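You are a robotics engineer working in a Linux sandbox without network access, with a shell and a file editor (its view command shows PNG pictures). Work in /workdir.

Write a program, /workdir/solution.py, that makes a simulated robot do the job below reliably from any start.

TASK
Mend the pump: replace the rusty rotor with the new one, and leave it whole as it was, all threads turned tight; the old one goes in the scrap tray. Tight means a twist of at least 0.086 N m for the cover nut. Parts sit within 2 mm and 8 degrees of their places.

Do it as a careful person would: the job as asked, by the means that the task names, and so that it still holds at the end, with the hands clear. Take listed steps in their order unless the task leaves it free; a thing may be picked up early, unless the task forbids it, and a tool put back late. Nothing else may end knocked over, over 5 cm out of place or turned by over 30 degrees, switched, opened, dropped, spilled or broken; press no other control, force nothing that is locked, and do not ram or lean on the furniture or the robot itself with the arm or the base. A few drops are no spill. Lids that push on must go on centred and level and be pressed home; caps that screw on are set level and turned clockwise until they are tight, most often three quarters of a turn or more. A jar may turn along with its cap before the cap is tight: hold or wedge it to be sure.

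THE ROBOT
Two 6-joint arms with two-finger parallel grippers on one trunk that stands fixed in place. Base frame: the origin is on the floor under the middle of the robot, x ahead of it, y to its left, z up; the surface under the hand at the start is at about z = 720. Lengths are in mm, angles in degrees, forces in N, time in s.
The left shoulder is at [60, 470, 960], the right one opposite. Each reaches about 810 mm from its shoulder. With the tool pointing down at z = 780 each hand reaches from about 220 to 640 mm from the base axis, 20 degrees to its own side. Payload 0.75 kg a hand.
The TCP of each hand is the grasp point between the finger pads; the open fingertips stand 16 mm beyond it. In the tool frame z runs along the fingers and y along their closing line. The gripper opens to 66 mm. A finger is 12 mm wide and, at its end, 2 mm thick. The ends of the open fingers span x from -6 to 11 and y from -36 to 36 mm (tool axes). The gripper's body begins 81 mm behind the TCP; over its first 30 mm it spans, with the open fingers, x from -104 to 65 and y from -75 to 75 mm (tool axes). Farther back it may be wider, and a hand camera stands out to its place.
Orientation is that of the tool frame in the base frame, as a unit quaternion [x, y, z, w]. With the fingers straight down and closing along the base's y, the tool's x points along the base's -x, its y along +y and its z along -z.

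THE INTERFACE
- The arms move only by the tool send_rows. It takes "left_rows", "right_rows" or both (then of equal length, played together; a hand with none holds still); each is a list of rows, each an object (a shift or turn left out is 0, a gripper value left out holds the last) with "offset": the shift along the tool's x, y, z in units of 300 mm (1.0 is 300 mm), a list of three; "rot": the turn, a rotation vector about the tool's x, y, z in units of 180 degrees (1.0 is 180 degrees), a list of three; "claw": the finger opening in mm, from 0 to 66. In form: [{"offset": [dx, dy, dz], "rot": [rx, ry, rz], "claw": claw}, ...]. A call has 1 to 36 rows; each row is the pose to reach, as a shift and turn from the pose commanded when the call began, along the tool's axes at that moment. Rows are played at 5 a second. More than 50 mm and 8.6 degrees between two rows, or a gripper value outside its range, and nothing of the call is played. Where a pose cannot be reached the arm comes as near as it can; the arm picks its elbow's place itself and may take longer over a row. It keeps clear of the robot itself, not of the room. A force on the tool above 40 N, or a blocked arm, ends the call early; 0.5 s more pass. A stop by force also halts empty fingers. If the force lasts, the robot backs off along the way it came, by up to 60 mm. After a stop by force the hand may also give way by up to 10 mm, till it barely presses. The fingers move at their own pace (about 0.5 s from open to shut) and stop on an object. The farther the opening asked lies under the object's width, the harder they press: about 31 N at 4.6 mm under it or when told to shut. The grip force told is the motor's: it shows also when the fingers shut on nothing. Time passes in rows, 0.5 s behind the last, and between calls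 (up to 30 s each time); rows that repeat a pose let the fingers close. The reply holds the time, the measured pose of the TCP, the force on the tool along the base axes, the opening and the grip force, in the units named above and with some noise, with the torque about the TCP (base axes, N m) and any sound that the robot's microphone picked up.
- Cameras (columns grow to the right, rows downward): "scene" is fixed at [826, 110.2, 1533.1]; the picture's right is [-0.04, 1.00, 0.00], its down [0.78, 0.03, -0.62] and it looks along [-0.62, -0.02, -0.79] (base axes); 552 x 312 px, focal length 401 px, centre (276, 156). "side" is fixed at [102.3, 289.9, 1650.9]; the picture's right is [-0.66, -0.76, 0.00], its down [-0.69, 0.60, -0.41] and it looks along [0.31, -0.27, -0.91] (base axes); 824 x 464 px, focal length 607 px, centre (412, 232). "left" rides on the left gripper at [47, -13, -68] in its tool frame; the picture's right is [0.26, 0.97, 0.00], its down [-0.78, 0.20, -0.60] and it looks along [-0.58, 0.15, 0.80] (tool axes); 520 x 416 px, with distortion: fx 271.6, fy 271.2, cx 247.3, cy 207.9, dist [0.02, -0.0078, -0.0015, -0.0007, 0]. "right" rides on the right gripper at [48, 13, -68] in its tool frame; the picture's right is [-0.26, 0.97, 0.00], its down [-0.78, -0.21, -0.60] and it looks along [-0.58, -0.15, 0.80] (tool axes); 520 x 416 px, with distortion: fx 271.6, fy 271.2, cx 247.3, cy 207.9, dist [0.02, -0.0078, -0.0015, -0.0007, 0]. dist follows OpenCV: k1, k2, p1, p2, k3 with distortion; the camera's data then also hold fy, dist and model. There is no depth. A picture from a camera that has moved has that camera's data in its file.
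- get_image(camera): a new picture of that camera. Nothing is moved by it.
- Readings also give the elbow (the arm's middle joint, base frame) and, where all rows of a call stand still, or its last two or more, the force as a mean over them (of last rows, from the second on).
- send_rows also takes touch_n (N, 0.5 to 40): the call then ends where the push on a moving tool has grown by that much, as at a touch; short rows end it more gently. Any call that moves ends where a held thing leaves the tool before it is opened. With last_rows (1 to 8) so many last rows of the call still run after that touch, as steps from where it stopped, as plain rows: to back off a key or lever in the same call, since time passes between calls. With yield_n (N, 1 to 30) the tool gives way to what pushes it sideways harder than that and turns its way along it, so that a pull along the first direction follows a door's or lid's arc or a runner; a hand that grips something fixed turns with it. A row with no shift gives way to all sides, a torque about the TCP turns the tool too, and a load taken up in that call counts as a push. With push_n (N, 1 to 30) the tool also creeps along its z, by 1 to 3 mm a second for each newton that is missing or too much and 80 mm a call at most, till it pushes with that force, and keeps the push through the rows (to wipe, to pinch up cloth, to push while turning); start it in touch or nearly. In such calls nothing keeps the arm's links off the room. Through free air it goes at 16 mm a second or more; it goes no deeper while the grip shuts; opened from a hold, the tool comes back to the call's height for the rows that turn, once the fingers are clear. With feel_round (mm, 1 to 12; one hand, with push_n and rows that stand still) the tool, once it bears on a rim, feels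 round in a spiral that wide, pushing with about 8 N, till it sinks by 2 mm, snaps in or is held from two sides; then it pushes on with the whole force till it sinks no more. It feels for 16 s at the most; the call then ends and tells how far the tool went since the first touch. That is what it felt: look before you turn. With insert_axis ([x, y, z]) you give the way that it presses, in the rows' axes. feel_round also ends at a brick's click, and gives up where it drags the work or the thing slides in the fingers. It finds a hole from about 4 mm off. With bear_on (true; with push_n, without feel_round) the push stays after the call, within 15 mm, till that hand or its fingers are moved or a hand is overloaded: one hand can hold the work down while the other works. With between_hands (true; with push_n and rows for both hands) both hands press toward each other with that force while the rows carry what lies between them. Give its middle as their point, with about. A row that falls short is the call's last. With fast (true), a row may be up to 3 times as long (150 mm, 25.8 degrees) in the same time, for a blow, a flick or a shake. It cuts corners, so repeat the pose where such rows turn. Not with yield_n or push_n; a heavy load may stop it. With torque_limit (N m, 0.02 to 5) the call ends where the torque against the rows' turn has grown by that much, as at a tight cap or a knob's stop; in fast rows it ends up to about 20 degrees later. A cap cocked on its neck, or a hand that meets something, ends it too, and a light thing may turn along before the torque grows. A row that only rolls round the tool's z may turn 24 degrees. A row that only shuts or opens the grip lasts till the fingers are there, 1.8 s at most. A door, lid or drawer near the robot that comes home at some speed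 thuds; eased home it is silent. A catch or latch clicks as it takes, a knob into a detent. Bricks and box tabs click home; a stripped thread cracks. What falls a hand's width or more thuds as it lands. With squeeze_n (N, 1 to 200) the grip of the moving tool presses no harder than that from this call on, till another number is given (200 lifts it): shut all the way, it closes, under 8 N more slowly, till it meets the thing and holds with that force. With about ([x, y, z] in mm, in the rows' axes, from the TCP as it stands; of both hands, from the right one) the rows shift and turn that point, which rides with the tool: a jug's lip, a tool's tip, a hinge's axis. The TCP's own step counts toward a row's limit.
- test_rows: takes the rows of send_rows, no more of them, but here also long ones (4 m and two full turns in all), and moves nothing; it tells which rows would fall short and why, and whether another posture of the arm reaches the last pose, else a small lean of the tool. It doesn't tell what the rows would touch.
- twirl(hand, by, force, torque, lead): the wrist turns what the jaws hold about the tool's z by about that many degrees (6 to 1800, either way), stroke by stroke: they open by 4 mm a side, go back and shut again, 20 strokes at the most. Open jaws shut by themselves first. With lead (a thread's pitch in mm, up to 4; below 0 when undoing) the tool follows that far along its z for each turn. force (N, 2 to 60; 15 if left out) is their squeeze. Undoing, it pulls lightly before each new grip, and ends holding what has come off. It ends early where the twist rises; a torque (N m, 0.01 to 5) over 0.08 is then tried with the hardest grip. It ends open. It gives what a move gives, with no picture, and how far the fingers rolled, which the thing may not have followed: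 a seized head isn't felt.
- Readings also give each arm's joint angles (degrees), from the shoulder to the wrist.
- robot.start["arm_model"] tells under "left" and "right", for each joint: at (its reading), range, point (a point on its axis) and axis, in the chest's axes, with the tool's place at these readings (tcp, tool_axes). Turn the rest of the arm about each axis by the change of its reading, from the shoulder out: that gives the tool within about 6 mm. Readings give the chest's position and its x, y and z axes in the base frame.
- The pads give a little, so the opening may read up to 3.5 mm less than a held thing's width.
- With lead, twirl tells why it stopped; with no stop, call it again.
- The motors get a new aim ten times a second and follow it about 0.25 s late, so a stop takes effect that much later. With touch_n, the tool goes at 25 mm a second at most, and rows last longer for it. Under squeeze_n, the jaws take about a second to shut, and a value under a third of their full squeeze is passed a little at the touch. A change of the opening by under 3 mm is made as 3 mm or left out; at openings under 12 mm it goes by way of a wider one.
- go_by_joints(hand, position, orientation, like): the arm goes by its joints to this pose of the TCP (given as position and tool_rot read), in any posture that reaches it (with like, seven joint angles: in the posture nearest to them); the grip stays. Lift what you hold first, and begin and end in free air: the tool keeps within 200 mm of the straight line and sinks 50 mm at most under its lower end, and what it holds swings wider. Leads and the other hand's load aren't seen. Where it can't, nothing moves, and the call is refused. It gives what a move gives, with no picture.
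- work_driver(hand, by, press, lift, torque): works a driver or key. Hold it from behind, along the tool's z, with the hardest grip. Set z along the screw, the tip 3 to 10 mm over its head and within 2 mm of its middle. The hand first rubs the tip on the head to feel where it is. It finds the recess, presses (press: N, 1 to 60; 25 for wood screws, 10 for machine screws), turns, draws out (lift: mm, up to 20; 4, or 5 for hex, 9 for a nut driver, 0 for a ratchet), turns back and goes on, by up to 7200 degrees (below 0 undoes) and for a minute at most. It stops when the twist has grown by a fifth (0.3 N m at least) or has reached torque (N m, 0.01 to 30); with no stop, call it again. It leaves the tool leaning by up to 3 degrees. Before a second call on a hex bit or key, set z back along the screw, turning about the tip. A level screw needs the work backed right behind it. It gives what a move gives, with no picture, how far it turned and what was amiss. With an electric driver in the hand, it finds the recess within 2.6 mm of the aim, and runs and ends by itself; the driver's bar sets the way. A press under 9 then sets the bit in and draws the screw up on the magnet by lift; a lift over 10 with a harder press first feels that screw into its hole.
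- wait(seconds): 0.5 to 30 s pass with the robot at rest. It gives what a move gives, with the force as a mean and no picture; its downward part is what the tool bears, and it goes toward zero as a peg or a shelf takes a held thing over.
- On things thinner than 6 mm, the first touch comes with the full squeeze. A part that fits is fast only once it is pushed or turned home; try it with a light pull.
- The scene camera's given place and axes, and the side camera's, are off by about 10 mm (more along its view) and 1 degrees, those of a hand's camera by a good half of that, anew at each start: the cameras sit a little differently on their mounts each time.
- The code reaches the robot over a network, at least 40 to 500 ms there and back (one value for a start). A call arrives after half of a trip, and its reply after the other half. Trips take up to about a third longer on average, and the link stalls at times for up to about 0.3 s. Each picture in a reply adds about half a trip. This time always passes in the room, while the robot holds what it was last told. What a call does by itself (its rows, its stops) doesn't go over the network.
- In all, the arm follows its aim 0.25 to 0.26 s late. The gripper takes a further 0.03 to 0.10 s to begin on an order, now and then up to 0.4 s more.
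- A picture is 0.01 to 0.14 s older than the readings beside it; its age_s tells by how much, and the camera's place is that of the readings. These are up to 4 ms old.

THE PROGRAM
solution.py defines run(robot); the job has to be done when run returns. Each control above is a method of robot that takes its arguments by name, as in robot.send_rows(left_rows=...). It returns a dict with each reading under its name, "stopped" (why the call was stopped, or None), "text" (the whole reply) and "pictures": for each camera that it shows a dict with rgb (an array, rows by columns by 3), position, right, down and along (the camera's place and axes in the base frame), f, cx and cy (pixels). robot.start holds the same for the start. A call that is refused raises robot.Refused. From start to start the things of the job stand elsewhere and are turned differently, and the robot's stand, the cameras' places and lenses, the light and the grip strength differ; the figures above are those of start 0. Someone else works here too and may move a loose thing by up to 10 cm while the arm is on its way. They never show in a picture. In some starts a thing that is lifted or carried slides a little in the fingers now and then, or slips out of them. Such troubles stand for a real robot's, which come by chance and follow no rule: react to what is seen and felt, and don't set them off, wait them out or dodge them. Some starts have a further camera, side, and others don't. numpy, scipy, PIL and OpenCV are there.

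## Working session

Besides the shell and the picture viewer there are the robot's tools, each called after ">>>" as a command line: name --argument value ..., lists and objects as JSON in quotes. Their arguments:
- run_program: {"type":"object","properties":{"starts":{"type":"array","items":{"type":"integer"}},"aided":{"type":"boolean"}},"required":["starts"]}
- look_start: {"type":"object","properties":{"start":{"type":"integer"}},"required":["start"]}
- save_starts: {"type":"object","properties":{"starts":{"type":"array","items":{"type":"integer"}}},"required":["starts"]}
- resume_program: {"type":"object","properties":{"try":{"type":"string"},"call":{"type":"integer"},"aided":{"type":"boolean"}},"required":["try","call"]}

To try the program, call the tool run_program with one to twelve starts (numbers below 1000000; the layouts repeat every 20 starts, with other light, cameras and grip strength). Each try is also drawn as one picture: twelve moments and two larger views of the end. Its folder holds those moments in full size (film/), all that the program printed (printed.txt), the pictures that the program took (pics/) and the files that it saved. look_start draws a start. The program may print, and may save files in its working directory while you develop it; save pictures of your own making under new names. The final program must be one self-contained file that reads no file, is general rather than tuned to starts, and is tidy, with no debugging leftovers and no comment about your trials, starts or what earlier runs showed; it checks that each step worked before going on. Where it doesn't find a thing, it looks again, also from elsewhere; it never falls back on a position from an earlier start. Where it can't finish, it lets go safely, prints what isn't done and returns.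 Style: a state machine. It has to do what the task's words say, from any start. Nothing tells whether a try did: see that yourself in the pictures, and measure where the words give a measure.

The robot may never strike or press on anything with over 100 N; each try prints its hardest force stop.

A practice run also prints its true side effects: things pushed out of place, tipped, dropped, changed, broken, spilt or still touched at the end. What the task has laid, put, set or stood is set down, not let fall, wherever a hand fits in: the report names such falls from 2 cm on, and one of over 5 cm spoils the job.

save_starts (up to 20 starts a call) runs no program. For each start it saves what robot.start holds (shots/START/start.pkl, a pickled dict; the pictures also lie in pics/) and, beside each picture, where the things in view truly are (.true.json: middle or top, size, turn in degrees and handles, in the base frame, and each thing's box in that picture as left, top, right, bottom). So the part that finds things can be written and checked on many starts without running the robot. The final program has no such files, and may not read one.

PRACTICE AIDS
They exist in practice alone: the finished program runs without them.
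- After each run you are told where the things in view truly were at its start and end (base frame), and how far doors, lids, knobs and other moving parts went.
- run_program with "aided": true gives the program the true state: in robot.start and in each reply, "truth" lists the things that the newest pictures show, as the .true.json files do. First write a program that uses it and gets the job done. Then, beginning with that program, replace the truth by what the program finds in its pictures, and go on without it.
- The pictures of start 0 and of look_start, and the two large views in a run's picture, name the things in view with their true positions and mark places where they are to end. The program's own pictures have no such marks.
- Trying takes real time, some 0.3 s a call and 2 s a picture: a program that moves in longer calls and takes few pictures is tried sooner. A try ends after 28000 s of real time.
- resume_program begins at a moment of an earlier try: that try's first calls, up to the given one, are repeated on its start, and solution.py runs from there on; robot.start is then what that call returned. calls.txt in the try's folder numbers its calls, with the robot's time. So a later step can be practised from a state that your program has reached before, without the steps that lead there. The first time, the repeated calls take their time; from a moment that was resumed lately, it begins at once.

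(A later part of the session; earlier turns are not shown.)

```bash
cd /workdir && sed -n 292,316p src/e_job.py; cat src/c_arm.py
```

```text
        costs = [cost for _, cost in spots]
        for change in (pose(), then) if spots else ():
            costs = costs + room.strain(arm, tools @ change, arm.held.hold.opening) / 2
        if not np.isfinite(costs).any():
            raise Trouble(f"there is no room for the {arm.held.name}")
        return spots[np.argmin(costs)][0]

    def insert(self, arm, goal, entry, play, twist):
        """Lower the held part to a pose in the pump; it first meets it entry mm higher up."""
        part = arm.held
        self.travel(arm, raised(goal, entry + 18) @ inverse(arm.grip))
        self.sight_held(arm)
        arm.move(raised(goal, entry + 6) @ inverse(arm.grip), 2)
        self.sight_held(arm)
        arm.settle(raised(goal, entry + 2.5) @ inverse(arm.grip), 0.5, 2)
        for radius in (0, 1.0, 1.6, 2.2, 1.6, 2.8):
            if radius:
                arm.wiggle(radius, twist * radius)
            arm.lower(raised(goal, -4) @ inverse(arm.grip))
            self.sight_held(arm)
            if part.pose[2, 3] < goal[2, 3] + play:
                part.seated = True
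                return
        raise Trouble(f"the {part.name} doesn't go into its place")

# ---------------------------------------------------------------- an arm with its hand camera

UPPER_ARM = np.array([59.55, 0.0, 300.0])
FOREARM = 300.0
HAND = 199.7
JOINT_LOW = np.array([-170, -100, 22, -170, -100, -172])
JOINT_HIGH = np.array([170, 69, 175, 170, 124, 172])
BEARING = np.array([0, 1, 0.5, 0, 0, 0])


class Arm:
    """Moves one hand in the bench frame, though its joints are soft, sticky and misread.

    The calibration holds six joint offsets, a shift of the arm's foot, and the shift and turn of
    the camera on its mount. Every sight of the pump or the fingers refines it.
    """

    def __init__(self, robot, name):
        self.robot, self.name = robot, name
        self.sign = -1 if name == "left" else 1
        start = robot.start
        self.shoulder = np.add(start["arm_model"][name]["point"][1], np.round(start["chest position"]))
        self._read(start)
        self.command, self.command_known = self._forward(self.joints), False
        self.mount = inverse(self.command) @ View(start["pictures"][name]).camera
        self.held, self.grip = None, None
        self.set_bench(pose())

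    def set_bench(self, bench):
        """Work in this frame from now on, with a fresh calibration."""
        self.base = inverse(bench)
        self.calibration = np.zeros(15)
        self.doubt = spread([4, 0.7, 1, 3, 3, 4], [30, 30, 10], [8] * 3, [0.7] * 3)

    # Kinematics and readings

    def _forward(self, joints):
        axes = turn_z(self.sign * joints[0]) @ turn_y(joints[1])
        place = self.shoulder + axes @ UPPER_ARM
        axes = axes @ turn_y(joints[2])
        place = place + axes[:, 2] * FOREARM
        axes = axes @ turn_z(self.sign * joints[3]) @ turn_y(joints[4]) @ turn_z(self.sign * joints[5])
        return pose(place + axes[:, 2] * HAND, axes)

    def _backward(self, tool):
        """The joint angles for a pose, or for each of a stack of poses."""
        x, y, z = (tool[..., :3, 3] - HAND * tool[..., :3, 2] - self.shoulder).T
        upper, crank = norm(UPPER_ARM), np.arctan2(UPPER_ARM[0], UPPER_ARM[2])
        bend = np.arccos(np.clip((x * x + y * y + z * z - upper ** 2 - FOREARM ** 2) / (2 * upper * FOREARM), -1, 1))
        lean = np.arctan2(np.hypot(x, y), z) - np.arctan2(FOREARM * np.sin(bend), upper + FOREARM * np.cos(bend))
        swing = np.arctan2(y, x)
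        forearm = Rotation.from_euler("ZY", np.array([swing, lean + bend]).T)
        rest = (forearm.inv().as_matrix() @ tool[..., :3, :3]).T
        return np.degrees([self.sign * swing, lean - crank, bend + crank,
                           self.sign * np.arctan2(rest[2, 1], rest[2, 0]), np.arccos(np.clip(rest[2, 2], -1, 1)),
                           self.sign * np.arctan2(rest[1, 2], -rest[0, 2])]).T

    def _slopes(self, joints):
        here = self._forward(joints)
        return np.array([difference(self._forward(joints + step), here) for step in np.eye(6) * 1e-3]).T * 1e3

    def _read(self, reply):
        """Take in a reply; the tool's pose sharpens the coarsely rounded joint angles."""
        self.reply = {key: value for key, value in reply.items() if key != "pictures"}
        joints = np.delete(reply[self.name + "_joint angles"], 2)
        tool = pose(reply[self.name + "_position"], Rotation.from_quat(reply[self.name + "_tool_rot"]).as_matrix())
        slopes = self._slopes(joints)
        error = difference(tool, self._forward(joints))
        self.joints = joints + np.linalg.solve(slopes.T @ slopes + 4 * np.eye(6), slopes.T @ error)
        self.opening = reply[self.name + "_width"]
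        self.pull, self.twist = -reply[self.name + "_contact_force"][2], reply[self.name + "_torque"][2]

    def _tool(self, calibration):
        return pose(calibration[6:9]) @ self.base @ self._forward(self.joints + calibration[:6])

    def _lens(self, calibration):
        return nudged(self.mount, calibration[9:])

    @property
    def tool(self):
        """Where the tool truly is."""
        return self._tool(self.calibration)

    def joints_for(self, goal):
        return wrap(self._backward(inverse(pose(self.calibration[6:9]) @ self.base) @ goal) - self.calibration[:6])

    def reaches(self, goal, spare=0.0):
        joints = self.joints_for(goal)
        return np.all((joints > JOINT_LOW + spare) & (joints < JOINT_HIGH - spare * (np.arange(6) == 5)), axis=-1)

    def within_reach(self, goal):
        """The pose drawn toward the shoulder, and off the wrist's stop, as far as needed."""
        inward = unit((apply(self.base, self.shoulder) - goal[:3, 3]) * [1, 1, 0])
        for _ in range(100):
            if self.joints_for(goal)[2] < JOINT_LOW[2] + 8:
                goal = pose(5 * inward) @ goal
        excess = self.joints_for(goal)[5] - np.clip(self.joints_for(goal)[5], JOINT_LOW[5] + 1, JOINT_HIGH[5] - 1)
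        return turned(goal, -self.sign * excess)

    def roll_left(self, way, tool=None):
        """How far the wrist can roll on, counter-clockwise for way 1 and clockwise for -1."""
        return JOINT_HIGH[5] + way * self.sign * (self.joints if tool is None else self.joints_for(tool))[5]

    def upright(self, place, yaw=0.0):
        """The tool pointing down at a place, turned by yaw from the robot's forward direction."""
        return pose(place, turn_z(yaw + yaw_of(self.base)) @ DOWN)

    # Motion

    def _friction(self, joints):
        """How far each joint sags from its command, and half the band in which it sticks."""
        tool = self._forward(joints)
        sag = 0.00285 * norm((tool[:3, 3] - self.shoulder)[:2])
        return np.array([0, sag, 0.42, 0, 0, 0]), np.array([0.1, 0.42 + sag / 2, 0.33, 0.1, 0.1, 0.15])

    def _play(self, changes, opening=None, **options):
        """Shift and turn the command in its own axes, row by row; tells whether all rows ran."""
        rows = [{"offset": (row[:3] / 300).tolist(), "rot": (row[3:] / 180).tolist()} for row in changes]
        if opening is not None:
            rows[0]["claw"] = float(np.clip(opening, 0, 66))
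        self._read(self.robot.send_rows(**{self.name + "_rows": rows}, **options))
        self.command = self.command @ nudged(pose(), changes[-1])
        ran = not self.reply["stopped"] and "out of reach" not in self.reply["text"]
        if not ran:
            self.command = self._forward(self.joints - 0.75 * self._friction(self.joints)[0])
            self.command_known = False
        if self.held and self.opening < self.held.hold.width - 3.5:
            part = self.release()
            part.lost, part.dropped, part.seated = True, True, False
            raise Trouble(f"the {part.name} slipped out of the fingers")
        return ran

    def _send(self, path, **options):
        """Command the poses of these joint angles in turn."""
        back = inverse(self.command)
        return self._play([difference(back @ self._forward(joints), pose()) for joints in path], **options)

    def _aim(self, joints, course):
        """The command under which the arm, moving on this course, has these joint angles."""
        sag, band = self._friction(joints)
        return joints - sag + band * np.clip(course / 0.15, -1, 1)

    def roll(self, angle, pace=20.0, **options):
        """Turn the wrist alone, counter-clockwise as seen from behind the hand."""
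        angles = np.r_[np.linspace(0, angle, int(abs(angle) / pace) + 2)[1:], angle]
        return self._play(np.outer(angles, [0, 0, 0, 0, 0, -1]), **options)

    def anchor(self):
        """In free air, replace a command that a stop has left unknown by a known one."""
        if self.command_known:
            return
        joints = self._aim(self.joints, 0)
        command = self._forward(joints)
        with suppress(self.robot.Refused):
            self._read(self.robot.go_by_joints(
                hand=self.name, position=command[:3, 3].tolist(), like=np.insert(joints, 2, 0).tolist(),
                orientation=Rotation.from_matrix(command[:3, :3]).as_quat().tolist()))
            self.command, self.command_known = command, not self.reply["stopped"]

    def move(self, goal, pace=20.0, opening=None):
        """Go straight to a pose, to within a few millimetres, by pace mm a row."""
        if not self.reaches(goal):
            raise Trouble(f"the {self.name} hand can't reach that far")
        twist = self.sign * (self.joints[5] - self.joints_for(goal)[5])
        going = abs(twist) < 100 or self.roll(twist - 40 * np.sign(twist))
        start = self.tool
        change = difference(goal, start)
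        count = int(max(norm(change[:3]) / pace, norm(change[3:]) / 6)) + 1
        path = np.array([self.joints_for(nudged(start, change * share)) for share in np.linspace(0, 1, count + 1)])
        aims = [self._aim(joints, course * count) for joints, course in zip(path[1:], np.diff(path, axis=0))]
        for first in range(0, count, 35):
            piece = aims[first:first + 35]
            going = going and self._send(piece + piece[-1:], opening=opening)
        if not going:
            raise Trouble(f"the {self.name} hand was stopped on its way")

    def correct(self, goal, press=0.0):
        """One feedback step toward a near pose, stepping over each joint's sticking band.

        With press, shoulder and elbow don't steer but bear down by that many degrees more.
        """
        weights = np.array([3, 3, 0 if press else 3, 1.5, 1.5, 4])
        slopes = self._slopes(self.joints) * weights[:, None] * (BEARING * press == 0)
        error = difference(self._forward(self.joints_for(goal)), self._forward(self.joints))
        step = np.linalg.solve(slopes.T @ slopes + 2 * np.eye(6), slopes.T @ (error * weights))
        sag, band = self._friction(self.joints)
        command = self._backward(self.command)
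        slack = np.maximum(band - np.sign(step) * (command + sag - self.joints), 0)
        command += slack * np.clip(step / [0.04, 0.15, 0.15, 0.15, 0.1, 0.2], -1, 1) ** 3 + press * BEARING
        shares = np.r_[np.linspace(0, 1, int(abs(error[2]) / 2) + 2)[1:], 1]
        if not self._send(command + 0.85 * np.outer(shares, step)):
            raise Trouble(f"the {self.name} hand was stopped")

    def settle(self, goal, across=0.5, height=1.5, tries=10):
        """Correct until the tool rests at the goal; tells whether it does."""
        for attempt in range(tries):
            error, leeway = difference(goal, self.tool), 1 + max(attempt - 3, 0) / 6
            if max(norm(error[:2]) / across, abs(error[2]) / height, norm(error[3:]) / 1.2) < leeway:
                return True
            self.correct(goal)
        return False

    def lift(self, height, pull, step=7.0):
        """Creep straight up, pulling with at most so many newtons; tells whether the hand got there."""
        start = self.tool
        for _ in range(int(2 * height / step) + 8):
            risen = self.tool[2, 3] - start[2, 3]
            if risen > height or self.pull > pull:
                break
            self.correct(raised(start, risen + step))
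        return risen > height

    def lower(self, goal, step=3.0, across=0.7):
        """Creep straight down to the goal; tells whether something bore the hand before that."""
        stuck = 0
        for _ in range(50):
            error = difference(goal, self.tool)
            if error[2] > -0.7 or stuck >= 3:
                break
            drop = min(step if norm(error[:2]) < across else 1.5, -error[2])
            self.correct(raised(goal, -error[2] - drop), 0.25 * bool(stuck))
            sunk = goal[2, 3] - self.tool[2, 3] - error[2]
            if sunk < 1.3 and self.pull < -9:
                stuck += 2
            else:
                stuck = stuck + 1 if sunk < 0.4 and (stuck or self.pressing() > 0) else 0
        return stuck >= 3

    def wiggle(self, radius, twist):
        """Circle once with the fingertips, twisting to and fro, under the push that the hand has."""
        command, phases = self._backward(self.command), np.arange(12) * np.pi / 6
        slopes = np.linalg.pinv(self._slopes(self.joints) * (BEARING == 0))
        changes = np.zeros((14, 6))
        changes[:12, :2], changes[:12, 5] = circle(radius, corners=12), twist * np.sin(2 * phases)
        self._send(command + changes @ slopes.T)

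    def pressing(self):
        """By how many degrees the shoulder's command bears down beyond its sticking band."""
        return self._backward(self.command)[1] - self._aim(self.joints, 1)[1]

    def relax(self, push=0.0):
        """Centre each joint in its sticking band; a push of 1 or -1 just about sinks or lifts the hand."""
        self._send([self._aim(self.joints, 0) + push * self._friction(self.joints)[1] * (BEARING > 0)])

    def jaws(self, opening):
        self._play(np.zeros((3, 6)), opening)

    def release(self):
        """Count the held part as left where it is now, and give it."""
        part, self.held = self.held, None
        part.pose = self.tool @ self.grip
        return part

    # Sight

    def _place_camera(self, view):
        view.tool, view.lens = self.tool, self._lens(self.calibration)
        view.camera = view.tool @ view.lens

    def look(self):
        view = View(self.robot.get_image(camera=self.name)["pictures"][self.name])
        self._place_camera(view)
        view.maps["free"] = view.beside(finger_bulk(self.opening), 2, view.lens)
        return view

    def sight_fingers(self):
        """Find the camera's place on the hand from the fingers at three openings."""
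        shots = []
        for opening in (20, 42, 66):
            self.jaws(opening)
            view = View(self.robot.get_image(camera=self.name)["pictures"][self.name])
            shots.append((view, fingers(self.opening, colour="dark"), self._lens))
        shifts = grid(np.arange(-18, 19, 1.5), np.arange(-18, 19, 1.5), np.arange(-28, 29, 4)) @ self.mount[:3, :3].T
        contrast = 0
        for view, solids, _ in shots:
            dark = cv2.GaussianBlur((view.maps["value"] < 90).astype(np.float32), (0, 0), 2)
            for _, points, outward, _ in visible_edges(view, solids, self.mount):
                for side in (-1, 1):
                    probes = (points + 2 * side * outward)[::4] - shifts[:, None]
                    contrast = contrast - side * view.sample(dark, view.project(probes, self.mount)).sum(1)
        guess = np.r_[self.calibration[:9], shifts[np.argmax(contrast)], 0, 0, 0]
        fit = Fit(shots, self.calibration, self.doubt, (10, 6, 3, 2), guess)
        if fit.score > 0.6:
            self.calibration, self.doubt = fit.values, fit.covariance
        return fit.score > 0.6

    def sight_pump(self, view, solids, search=0):
        """Refine the calibration on the pump, sought up to search mm from where it should be."""
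        shots = [(view, solids, lambda values: self._tool(values) @ self._lens(values))]
        doubt = self.doubt + spread([0, 0.02, 0.03, 0.08, 0.08, 0.1], [0.25] * 3, [0] * 6)
        fits = [Fit(shots, self.calibration, doubt, (8, 4, 2, 2))]
        steps = np.arange(-search, search + 1, 2.5)
        shifts = grid(steps, steps, [0])
        for roll in np.arange(-search, search + 1, 30) / 5 if search else ():
            guess = self.calibration + roll * np.eye(15)[5]
            view.camera = shots[0][2](guess)
            guess[6:9] -= shifts[pump_likeness(view, shifted_poses(shifts)).argmax()]
            fits.append(Fit(shots, self.calibration, doubt, (16, 12, 8, 8, 5, 3, 2, 2), guess))
        fit = max(fits, key=lambda fit: fit.hits * fit.score)
        found = fit.score > 0.5 and fit.hits > 50
        if found:
            self.calibration, self.doubt = fit.values, fit.covariance
        self._place_camera(view)
        return found
```

```bash
cd /workdir && cat src/d_plan.py; cat inject.py; cat build.py; cat dev.py; cat t36.py; cat ev.sh
```

```text
# ---------------------------------------------------------------- the things and the room on the bench

CELL = 3.0
TABLE = grid(np.arange(-300, 330, CELL), np.arange(-420, 420, CELL), [0]).reshape(-1, int(840 / CELL), 3)
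ROBOT_BODY = Solid(rectangle(190, 600), 700, 845, step=500)


class Thing:
    """A loose thing: its shape, the poses in which it rests on a level surface, and where it is.

    It looks the same after a turn by period. Each fall is a tilt and a roll in which it may lie.
    It counts as found where at least least_score of its outline shows.
    """
    least_score = 0.5

    def __init__(self, name, solids, period, falls=(), bulk=None):
        self.name, self.solids, self.bulk, self.period = name, solids, bulk or solids, period
        self.pose, self.seat = pose(), None
        self.lost, self.seated = True, False
        self.corners = np.vstack([solid.corners for solid in solids])
        self.centre = (self.corners.min(0) + self.corners.max(0)) / 2
        self.radius = np.linalg.norm(self.corners - self.centre, axis=1).max()
        self.rests = [pose()] + [self.lying(tilt, roll) for tilt, roll in falls]

    def lying(self, tilt, roll):
        rotation = turn_y(tilt) @ turn_z(roll)
        return pose(-np.r_[rotation[:2] @ self.centre, (self.corners @ rotation[2]).min()], rotation)

    def headings(self, rest):
        """A rest turned all round, finely enough for a search."""
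        radius = np.linalg.norm(apply(rest, self.corners)[:, :2], axis=1).max()
        period = self.period if abs(rest[2, 2]) > 0.99 else 360
        count = int(np.ceil(period / max(300 / radius, 10)))
        return [pose(rotation=turn_z(period * k / count)) @ rest for k in range(count)]

    def all_turns(self):
        """The thing turned coarsely in all ways about its middle."""
        return [pose(rotation=turn_z(way) @ turn_y(tilt) @ turn_z(roll)) @ pose(-self.centre)
                for tilt in range(0, 181, 30) for way in np.arange(0, 359, 30 / max(np.sin(np.radians(tilt)), 0.01))
                for roll in range(0, self.period, 30)]

    def middle(self):
        return apply(self.pose, self.centre)

    def on_pump(self):
        x, y, z = apply(self.pose, self.corners).T
        return bool(np.any((np.abs(x) < 42) & (np.abs(y) < 64) & (z > 45)))


class Hold:
    """A way to hold a part, with the grasps that turn and tilt the tool about a point on it.

    The point comes to lie at pad, given as the tool's x and z. The fingers come down opened by spare
    more than the width that they read on the part. Tilted, they keep higher up as rise tells, to
    clear the face below. Only grasps tilted by no more than lean serve in and out of the part's seat.
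    """

    def __init__(self, point, pad, width, yaws, tilts, *, spare=14, rise=5, lean=0):
        self.point, self.width, self.opening = np.array(point, float), width, width + spare
        angles = grid(tilts, yaws, [0])[:, :2]
        self.straight = np.abs(angles[:, 0]) <= lean
        self.grasps = np.array([
            pose(self.point + rise * (np.abs(turn_y(tilt)[2]).sum() - 1) * UP, turn_z(yaw) @ turn_y(tilt) @ DOWN)
            @ pose([-pad[0], 0, -pad[1]]) for tilt, yaw in angles])


POKES = Hold((0, 0, 8), (2.8, 10.6), 0, range(0, 360, 15), range(-30, 31, 15)).grasps


class Part(Thing):
    """A part of the pump with its seat there, its holds from the best on, and one to turn it over by."""

    def __init__(self, name, solids, period, falls, seat, holds, rim_hold=None):
        super().__init__(name, solids, period, falls)
        self.pose, self.seat = seat, seat
        self.lost, self.seated, self.tight, self.dropped = False, True, False, False
        self.holds, self.hold, self.rim_hold = holds, holds[0], rim_hold

    def overturned(self):
        return self.rim_hold is not None and tilt_of(self.pose) > 80

    def overhang(self, tool):
        """How far the part stands above the fingertips."""
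        tips = np.vstack([finger.corners for finger in fingers(self.hold.width)])
        return apply(self.pose, self.corners)[:, 2].max() - apply(tool, tips)[:, 2].min()


def make_parts():
    """The two nuts, the cover, the rusty rotor and the new one."""
    round_about, slight, steep = range(0, 360, 15), range(-40, 41, 10), range(-120, 121, 10)
    by_flats = [Hold((0, 0, 9), (0.8, 10.6), 12.2, range(0, 360, 60), slight, spare=spare) for spare in (14, 6)]
    by_flange = Hold((0, 0, 0.8), (2.6, 12.1), 16.2, range(0, 360, 10), range(60, 301, 10), spare=8, rise=0)
    by_boss = [Hold((0, 0, 16), (2.3, 10.6), 27.3, round_about, slight, lean=20)]
    by_bore_and_edge = Hold((21, 0, 0), (-0.2, 11.8), 31.3, (90, 270), [220], spare=8, rise=0)
    by_shaft = [Hold((0, 0, height), (2.3, 10.6), 13.2, round_about, steep, spare=spare, lean=30)
                for height, spare in ((41, 14), (41, 6), (33, 6), (53, 6))]
    nuts = [Part("nut", NUT, 60, [(102, 30), (93, 0), (180, 0)], pose([*stud, COVER_TOP]), by_flats, by_flange)
            for stud in STUDS[::-1]]
    cover = Part("cover", COVER, 180, [(180, 0)], pose(BODY_TOP * UP), by_boss, by_bore_and_edge)
    old = Part("rusty rotor", rotor("rust", "outline"), 90, [(101, 45)], pose(ROTOR_FOOT * UP), by_shaft)
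    new = Part("new rotor", rotor("any", "all"), 90, [(101, 45)], pose(ROTOR_FOOT * UP), by_shaft)
    new.lost, new.seated, cover.least_score = True, False, 0.65
    return nuts, cover, old, new


@functools.lru_cache(None)
def hand_points(opening):
    """Points on the fingers, the gripper's body, its camera and the wrist, in the tool frame."""
    rings = [finger.corners for length in (8, 16, 28, 40, 55) for finger in fingers(opening, length)]
    plates = ((-22, 22, 76, -81), (-42, 65, 32, -81), (38, 72, 30, -58), (-104, -50, 24, -98))
    body = [grid(np.linspace(x0, x1, (x1 - x0) // 12 + 2), np.linspace(-y, y, y // 6 + 2), [z]) for x0, x1, y, z in plates]
    wrist = grid([-104, -45, 0, 65], [-35, 0, 35], [-140]), grid([-45, 45], [-45, 45], [-200])
    return np.unique(np.vstack([*rings, *finger_bulk(opening)[2:], *body, *wrist]), axis=0)


def cells(points):
    """The indices of the table's cells under points."""
    index = np.round((points[..., :2] - TABLE[0, 0, :2]) / CELL).astype(int)
    return tuple(np.moveaxis(np.clip(index, 0, np.array(TABLE.shape[:2]) - 1), -1, 0))


def depth_within(mask):
    return cv2.distanceTransform(mask.astype(np.uint8), cv2.DIST_L2, 5) * CELL


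def tops_of(solids):
    """How high the solids stand on each cell of the table."""
    tops = np.zeros(TABLE.shape[:2], np.float32)
    for solid in sorted(solids, key=lambda solid: solid.corners[:, 2].max()):
        outline = cv2.convexHull(np.array(cells(solid.corners)[::-1], np.int32).T)
        cv2.fillConvexPoly(tops, outline, float(solid.corners[:, 2].max()))
    return tops


class TableMap:
    """Which cells are bare table: an even grey in the nearest views, in one stretch with the pump."""

    def __init__(self):
        self.votes = np.zeros((2, *TABLE.shape[:2]))
        self.bare = None

    def update(self, views, solids):
        self.votes *= 0.25
        for view in views:
            pixels, free = view.project(TABLE), view.beside([solid.corners for solid in solids], 3)
            weight = view.shows(pixels) * view.sample(free, pixels) / np.square(TABLE - view.camera[:3, 3]).sum(2)
            self.votes += [weight * view.sample(view.plainness(), pixels), weight]
        plain = self.votes[0] / (self.votes[1] + 1e-30)
        from_known = depth_within(tops_of(solids) == 0)
        plain[from_known < 13] = 1
        labels = cv2.connectedComponents((depth_within(plain > 0.7) > 21).astype(np.uint8))[1]
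        from_stretch = depth_within(labels != labels[cells(np.zeros(3))])
        self.bare = (np.minimum(from_stretch, from_known) < 33) & (cv2.medianBlur(np.float32(plain), 5) > 0.4)


class Room:
    """How high things stand on the table; what is neither bare nor known is taken for a steep heap."""

    def __init__(self, bare, solids):
        tops, unknown = tops_of(solids), ~bare
        self.heights = np.where(unknown & (tops == 0), np.minimum(22 + 1.2 * depth_within(unknown), 240), tops)
        self.widened = [cv2.dilate(self.heights, np.ones((size, size))) for size in (1, 5, 9)]

    def clearance(self, points, widen=0):
        return (points[..., 2] - self.widened[widen][cells(points)]).min(-1)

    def strain(self, arm, tools, opening):
        """How ill each pose suits an arm, by lean, stretch and nearness to things; infinite if it can't be."""
        able = arm.reaches(tools, 6) & arm.reaches(raised(tools, 70), 3) & (tools[:, 2, 2] < -0.3)
        joints, points = arm.joints_for(tools)[able], apply_each(tools[able], hand_points(opening))
        under = cells(points)
        touching = np.array([(points[..., 2] - heights[under]).min(1) < 1 for heights in self.widened])
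        costs = np.full(len(tools), np.inf)
        costs[able] = (np.where(touching[0], np.inf, 3 * touching[1] + touching[2]) + self.heights[under].max(1) / 150
                       + 6 * np.arccos(np.minimum(-tools[able, 2, 2], 1)) + np.maximum(52 - joints[:, 2], 0) ** 2 / 100
                       + np.maximum(25 - joints[:, 4], 0) / 3 + np.abs(joints[:, 5]) / 400)
        return costs

    def free_spots(self, part, rests, level=0.0, near=(0, 0)):
        """Poses in which a part has room on the surface at this level, each with a cost."""
        room, places = depth_within(self.heights == level), TABLE[::3, ::3].reshape(-1, 3) + level * UP
        spots = []
        for rest in (pose(rotation=turn_z(yaw)) @ rest for rest in rests for yaw in range(0, 360, 45)):
            rim = hull(apply(rest, part.corners)[:, :2])
            gaps = room[cells(places[:, None, :2] + np.r_[rim, rim[::3] / 2])].min(1)
            costs = 40 / np.clip(gaps, 10, 45) + np.linalg.norm(places[:, :2] - near, axis=1) / 100
            costs += np.where(gaps < 10, np.inf, np.maximum(places[:, 0] - 80, 0) / 40)
            for _ in range(12):
                best = costs.argmin()
                if np.isfinite(costs[best]):
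                    spots.append((pose(places[best]) @ rest, costs[best]))
                costs[np.linalg.norm(places - places[best], axis=1) < (20 if level else 45)] = np.inf
        return spots

    def route(self, arms, part, goals, into_seat):
        """The first leg of the easiest way to bring a part to one of the goals, each a pose with a cost.

        Chooses the part's hold. Gives the arm, the grasp, where the leg ends, and whether that is
        a goal or a stop on the table.
        """
        for hold in [part.rim_hold] if part.overturned() else part.holds:
            part.hold = hold
            leg = self._first_leg(arms, part, goals, into_seat)
            if leg:
                return leg
        raise Trouble(f"no hand can move the {part.name} from where it is")

    def push(self, arms, part):
        """The easiest push with shut fingers that gives a part more room: the arm, and the tool's first and last pose."""
        corners = apply(part.pose, part.corners)
        foot = np.r_[part.middle()[:2], corners[:, 2].min()]
        gaps = depth_within(self.heights < foot[2] + 3)
        best, least = None, np.inf
        for way in np.c_[circle(1, corners=24), np.zeros(24)]:
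            ahead = [gaps[cells(foot + 0.7 * (corners - foot) + step * way)].min() for step in range(15, 51, 7)]
            tools = pose(foot + way * (((corners - foot) @ way).min() - 9)) @ POKES
            for arm in arms if min(ahead) > 0 else ():
                costs = np.mean([self.strain(arm, pose(step * way) @ tools, 0) for step in range(0, 61, 10)], 0)
                if costs.min() + 100 / ahead[-1] < least:
                    tool, least = tools[costs.argmin()], costs.min() + 100 / ahead[-1]
                    best = arm, tool, pose(60 * way) @ tool
        if best is None:
            raise Trouble(f"no hand can move the {part.name} from where it is")
        return best

    def _first_leg(self, arms, part, goals, into_seat):
        def strains(place):
            return np.hstack([self.strain(arm, place @ part.hold.grasps, part.hold.opening) for arm in arms])

        ways = [(arm, grasp) for arm in arms for grasp in part.hold.grasps]
        leaning = np.where(np.tile(part.hold.straight, len(arms)), 0, np.inf)
        picks = strains(part.pose) + (leaning if part.seated else 0)
        costs = np.array([strains(goal) + cost + (leaning if into_seat else 0) for goal, cost in goals])
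        for stops in range(3):
            if not goals or np.isinf(picks).all():
                break
            if np.isfinite(picks + costs).any():
                goal, way = np.unravel_index(np.argmin(picks + costs), costs.shape)
                return (*ways[way], goals[goal][0], stops == 0)
            if stops == 0:
                goals = self.free_spots(part, part.rests[:2])
                halts = np.array([strains(goal) + cost / 2 for goal, cost in goals]).reshape(-1, len(ways))
            costs = halts + (halts + costs.min(0)).min(1, keepdims=True)
        return None



# ---- dev only: open the fingers in mid-carry to imitate a slip
class _I: rng = None; left = {}; gone = 0; limit = None; held = None; chance = 1.0; names = None; drops = []
_play_real = Arm._play
def _play_inject(s, changes, opening=None, **o):
    if _I.rng is None: _I.rng = np.random.default_rng(int(abs(s.robot.start["pictures"]["scene"]["rgb"].astype(int).sum())))
    if s.held is not _I.held and s.held is not None:
        _I.held, _I.gone = s.held, 0
        if id(s.held) not in _I.left: _I.left[id(s.held)] = _I.rng.uniform(28, 170) if _I.rng.random() < _I.chance.get(s.held.name, 0) else None
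    if s.held and _I.left.get(id(s.held)):
        pts = np.r_[[np.zeros(3)], np.array(changes)[:, :3]]; run = np.cumsum(np.linalg.norm(np.diff(pts, axis=0), axis=1))
        if s.held.seated and s.held.name == "nut": _I.gone = 0
        elif len(changes) > 5 and _I.gone + run[-1] > _I.left[id(s.held)]:
            k = int(np.searchsorted(_I.gone + run, _I.left[id(s.held)])) + 1; part = s.held
            _I.left[id(part)] = None
            _play_real(s, changes[:k]); log("INJECT", part.name, s.tool @ s.grip)
            _play_real(s, np.zeros((4, 6)), part.hold.width + 9)
            return _play_real(s, np.zeros((3, 6)), part.hold.width - 12)
    before = s.tool; r = _play_real(s, changes, opening, **o); _I.gone += norm(s.tool[:3, 3] - before[:3, 3]); return r
Arm._play = _play_inject
import sys,glob,base64,argparse
a=argparse.ArgumentParser(); a.add_argument('--final',action='store_true'); a.add_argument('--resume',nargs=2); a.add_argument('--exp'); a=a.parse_args()
s=''.join(open(f).read() for f in sorted(glob.glob('src/*.py')))
open('sol.py','w').write(s)
if not a.final:
    s+='\n_RESUME='+(repr((int(a.resume[1]),base64.b64encode(open(f'runs/{a.resume[0]}/state_{a.resume[1]}.pkl','rb').read()))) if a.resume else 'None')+'\n'+open('dev.py').read()
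    if a.exp: s+=open(a.exp).read()
open('solution.py','w').write(s); exec(compile(s,'solution.py','exec'),{'__name__':'x'})

# ================= development wrapper =================
import pickle as _pk, base64 as _b64, time as _time, traceback as _tb, re as _re
np.set_printoptions(precision=2, suppress=True, linewidth=220)
class _D: quiet = False; n = 0; f = None; views = []; t = 0; truth = None; depth = 0; fits = []; known = {}
def log(*a):
    print(f"[{_D.n} {_D.t:.0f}s]" + " " * _D.depth, *[fmt(x) for x in a], file=_D.f, flush=True)
def fmt(x):
    if isinstance(x, np.ndarray) and x.shape == (4, 4):
        z = x[:3, 2] * (1 if x[2, 2] > 0 else -1)
        return f"<{x[0,3]:.1f} {x[1,3]:.1f} {x[2,3]:.1f} yaw {yaw_of(x) if x[2,2]>0 else wrap(yaw_of(x)+180):.0f} lean {np.degrees(np.arcsin(z[0])):.1f} {np.degrees(np.arcsin(z[1])):.1f}{'' if x[2,2]>0 else ' v'}>"
    if isinstance(x, np.ndarray) and x.ndim > 1: return f"array{x.shape}"
    if isinstance(x, (float, np.floating)): return f"{x:.2f}"
    if isinstance(x, (list, tuple)): return "[" + " ".join(fmt(y) for y in x[:6]) + "]" if not (x and isinstance(x[0], Solid)) else "solids"
    if isinstance(x, View): return f"view{getattr(x,'n','')}"
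    if hasattr(x, "name"): return x.name
    if isinstance(x, Fit): return f"Fit({x.hits} {x.score:.2f})"
    return str(x) if isinstance(x, (str, np.ndarray, int, bool, np.bool_, dict, type(None))) else type(x).__name__
class _Proxy:
    def __init__(s, robot): s.r = robot; s.start = robot.start; s.Refused = robot.Refused
    def __getattr__(s, name):
        f = getattr(s.r, name)
        def call(**k):
            try: r = f(**k)
            except s.Refused as e: log("REFUSED", name, str(e)); raise
            _D.n += 1; _D.t = r.get("t", _D.t)
            if name == "get_image":
                r["pictures"][k["camera"]]["n"] = _D.n
                if r.get("truth"):
                    _D.truth = r["truth"]; o = _D.origin; _D.known.update({t['name']: t for t in r['truth']})
                    line = "; ".join(f"{t['name']} {np.array(t['centre'])-o} y{t['yaw']} t{t['tilt']}" for t in r["truth"] if t["name"] in ("rotor", "rusty rotor", "pump cover", "cover nut") or "ring" in t["name"] or "outer" in t["name"])
                    new = [p for p in line.split("; ") if p not in getattr(_D, "last", "")]
                    if new: log("   TRUTH", "; ".join(new))
                    _D.last = line
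            else:
                h = k.get("hand") or ("left" if "left_rows" in k else "right")
                ex = [l for l in r["text"].split("\n") if not l.startswith(("t:", "left_", "right_", "chest", "left joints", "right joints", "stops so far"))]
                if h + "_position" in r: log("   .", name, h, {a: b for a, b in k.items() if not a.endswith("rows") and a not in ("hand", "position", "orientation", "like")} or "", str(r[h + "_position"]), "F", str(r[h + "_contact_force"]), "T", str(r[h + "_torque"]), "w", r[h + "_width"], r[h + "_grasp_force"])
                if ex: log("   SAYS", " | ".join(ex))
            return r
        return call
def _trace(owner, name, extra=None):
    f = getattr(owner, name) if owner else globals()[name]
    def g(*a, **k):
        _D.depth += 1
        try: r = f(*a, **k)
        except Trouble as e: _D.depth -= 1; log(name, *a, "TROUBLE", str(e)); raise
        _D.depth -= 1
        log(name, *a, *[f"{p}={fmt(q)}" for p, q in k.items()], "->", r if not isinstance(r, str) or len(r) < 60 else "", *(extra(*a) if extra else [])); return r
    g.__name__ = name
    if owner: setattr(owner, name, g)
    else: globals()[name] = g
_vi = View.__init__
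def _view_init(s, picture):
    _vi(s, picture); s.n = picture.get("n", 0); s.rec = dict(n=s.n, pic={k: v for k, v in picture.items() if k != "rgb"}, png=cv2.imencode(".png", picture["rgb"])[1], d=s.__dict__); _D.views.append(s.rec)
    for old in _D.views[:-12]: _pack(old)
def _pack(rec):
    if "d" in rec:
        d = rec.pop("d"); rec.update({k: d[k] for k in ("camera", "tool", "lens", "opening") if k in d}); rec["free"] = np.packbits(d["maps"]["free"] > 0.5)
View.__init__ = _view_init
_fi = Fit.__init__
def _fit_init(s, shots, prior, cov, reaches, guess=None):
    _fi(s, shots, prior, cov, reaches, guess)
    if len(prior) > 6: log("   fit", [v for v, _, _ in shots], s.hits, s.score, "" if len(prior) < 15 or len(shots) > 1 else difference(shots[0][2](s.values) @ pose([0, 0, 95]), shots[0][2](prior) @ pose([0, 0, 95])))
    if not _D.quiet: _draw(s)
def _draw(s):
    for view, camera_of, X, px, nn in s.matches: view.rec.setdefault("fits", []).append((view.project(X, camera_of(s.values)).astype(np.float32), px.astype(np.float32), s.score))
Fit.__init__ = _fit_init
for _n in ("move", "correct", "settle", "lower", "relax", "roll", "lift", "wiggle"):
    if hasattr(Arm, _n): _trace(Arm, _n, lambda s, *a: ["at", s.tool, "press", s.pressing()])
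_pl = Arm._play
_D.moves = []
def _play(s, changes, opening=None, **o):
    before = s.joints.copy(); r = _pl(s, changes, opening, **o)
    _D.moves.append(dict(n=_D.n, arm=s.name, before=before, q=s.joints.copy(), cmd=s._backward(s.command), known=s.command_known, J=s._slopes(s.joints), F=s.reply[s.name + "_contact_force"], T=s.reply[s.name + "_torque"], held=s.held.name if s.held else None, w=s.opening, rows=len(changes)))
    return r
Arm._play = _play
_fp = fit_pose
def fit_pose(views, solids, place, *a, **k):
    f = _fp(views, solids, place, *a, **k)
    if not _D.quiet: log("   posefit", views, f.hits, f.score, f.pose, f.values)
    return f
for _n in [n for n in list(globals()) if n.startswith(("find_", "best_"))]: _trace(None, _n)
for _c in (Mechanic, Job):
  for _n, _f in list(vars(_c).items()):
    if callable(_f) and not _n.startswith("_") and _n not in ("run", "step", "scenery", "room", "look", "check_grip", "wound_up", "in_tray", "strays", "work_left", "spots_for", "tray_spots", "best_fit", "guesses", "loose_parts", "closed"): _trace(_c, _n)
_trace(Room, "route"); _trace(Room, "push")
_bf = Mechanic.best_fit
def _best_fit(s, thing, views, guesses, *a, **k):
    _D.quiet = True; f = _bf(s, thing, views, guesses, *a, **k); _D.quiet = False
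    if len(views) < 2 or f.score > 0.5: _draw(f)
    log("   posefit", views[-1:], f.hits, f.score, f.pose, thing.name, f.values); return f
Mechanic.best_fit = _best_fit
_tu = TableMap.update
def _update(s, views, solids):
    _tu(s, views, solids); f = s.votes[0] / (s.votes[1] + 1e-30); t = tops_of(solids)
    cv2.imwrite(f"map_{_D.n:04d}.png", np.dstack([np.minimum(t * 2.5 + 60 * (t > 0), 255), 200 * s.bare * (t == 0), 200 * f * ~s.bare + 40 * (s.votes[1] > 0)]).astype(np.uint8)[::-1, ::-1])
TableMap.update = _update
class _Pk(_pk.Pickler):
    def persistent_id(s, o):
        if isinstance(o, _Proxy): return ("robot",)
        if isinstance(o, type) and o.__name__ in globals() and globals()[o.__name__] is o and o is not Rotation: return ("class", o.__name__)
        if isinstance(o, View): return ("view", {k: v for k, v in o.__dict__.items() if k not in ("maps", "rec")}, o.rec["pic"], o.rec["png"], np.packbits(o.maps["free"] > 0.5))
class _Up(_pk.Unpickler):
    def persistent_load(s, i):
        if i[0] == "robot": return _D.robot
        if i[0] == "class": return globals()[i[1]]
        v = View(dict(i[2], rgb=cv2.imdecode(i[3], 1))); v.__dict__.update(i[1]); v.maps["free"] = np.unpackbits(i[4]).reshape(v.maps["free"].shape).astype(np.float32); return v
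def checkpoint(job, label):
    log("=== STATE", label)
    with open(f"state_{_D.n}.pkl", "wb") as f: _Pk(f).dump((job, _D.origin))
if hasattr(Job, "step"):
    _step = Job.step
    def _step2(s):
        if s.state == "recover": print(_D.n, s.trouble)
        checkpoint(s, fmt(s.state)); return _step(s)
    Job.step = _step2
def run(robot):
    import io
    _D.f = open("log.txt", "w"); _D.robot = proxy = _Proxy(robot); t0 = _time.time(); c0 = _time.process_time()
    _D.origin = next((np.array(t["centre"]) - [0, 0, 66] for t in robot.start.get("truth") or [] if t["name"] == "pump cover"), np.zeros(3))
    _D.known.update({t['name']: t for t in robot.start.get('truth') or []})
    try:
        if _RESUME:
            _D.n = _RESUME[0]; job, _D.origin = _Up(io.BytesIO(_b64.b64decode(_RESUME[1]))).load()
            job.__dict__.setdefault('hemmed_in', None); job.tray.__dict__.update({k: v for k, v in Thing('scrap tray', TRAY, 180, bulk=TRAY_BULK).__dict__.items() if k not in ('pose', 'lost')})
            fresh = make_parts(); fresh = [*fresh[1:], *fresh[0]]
            for a, b in zip(job.parts, fresh): a.__dict__.update({k: v for k, v in b.__dict__.items() if k not in ("pose", "lost", "seated", "tight") or k not in a.__dict__})
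        else: job = Job(proxy)
        if "experiment" in globals(): experiment(job, proxy)
        else: job.run()
    except Exception: log("CRASH", _tb.format_exc()); print(_tb.format_exc()[-150:])
    finally:
        log("END real", _time.time() - t0, "cpu", _time.process_time() - c0)
        for rec in _D.views: _pack(rec)
        _pk.dump(_D.views, open("views.pkl", "wb")); _pk.dump(_D.moves, open("moves.pkl", "wb"))
exec(open('off.py').read())
import pickle,time,sys
def views(run,a,b):
    out=[]
    for r in pickle.load(open(f'runs/{run}/views.pkl','rb')):
        if a<=r['n']<=b and 'tool' in r:
            v=View(dict(r['pic'],rgb=cv2.imdecode(r['png'],1))); v.camera,v.tool,v.lens=r['camera'],r['tool'],r['lens']
            v.maps['free']=np.unpackbits(r['free']).reshape(v.maps['free'].shape).astype(np.float32); out.append(v)
    return out
if __name__=='__main__':
  for s in (21,24,28,36,40,42,43,45,46,50,51,59):
    run=f'023_start{s}'; job=state(run,45); V=views(run,1,45); was=job.new.pose.copy(); job.new.lost=job.tray.lost=True; job.table=TableMap(); _tu(job.table,V,job.scenery())
    t=time.time(); a=job.find(job.tray,V); job.tray.lost=not a; b=job.find(job.new,V); print(s,a,b,fmt(job.new.pose),fmt(was),round(job.best_fit(job.new,V,[job.new.pose],STANDING).score,2),round(time.time()-t,1))
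#!/bin/bash
# ev.sh RUN...: states and troubles
for r in "$@"; do echo "## $r: $(grep -E '=== STATE' runs/$r/log.txt | sed -E 's/^\[([0-9]+) .*STATE (.*)/\1:\2/' | grep -v check | tr '\n' ' ') $(tail -1 runs/$r/log.txt)"; grep -E "TROUBLE|REFUSED|CRASH| seek | find |SAYS.*(reach|body|force|block)" runs/$r/log.txt | awk '!/TROUBLE/ || $1!=p {print} /TROUBLE/{p=$1}' | sed -E -e 's/  +/ /g' -e 's/\[view[^]]*\]//g' | cut -c1-${W:-190}; done
```

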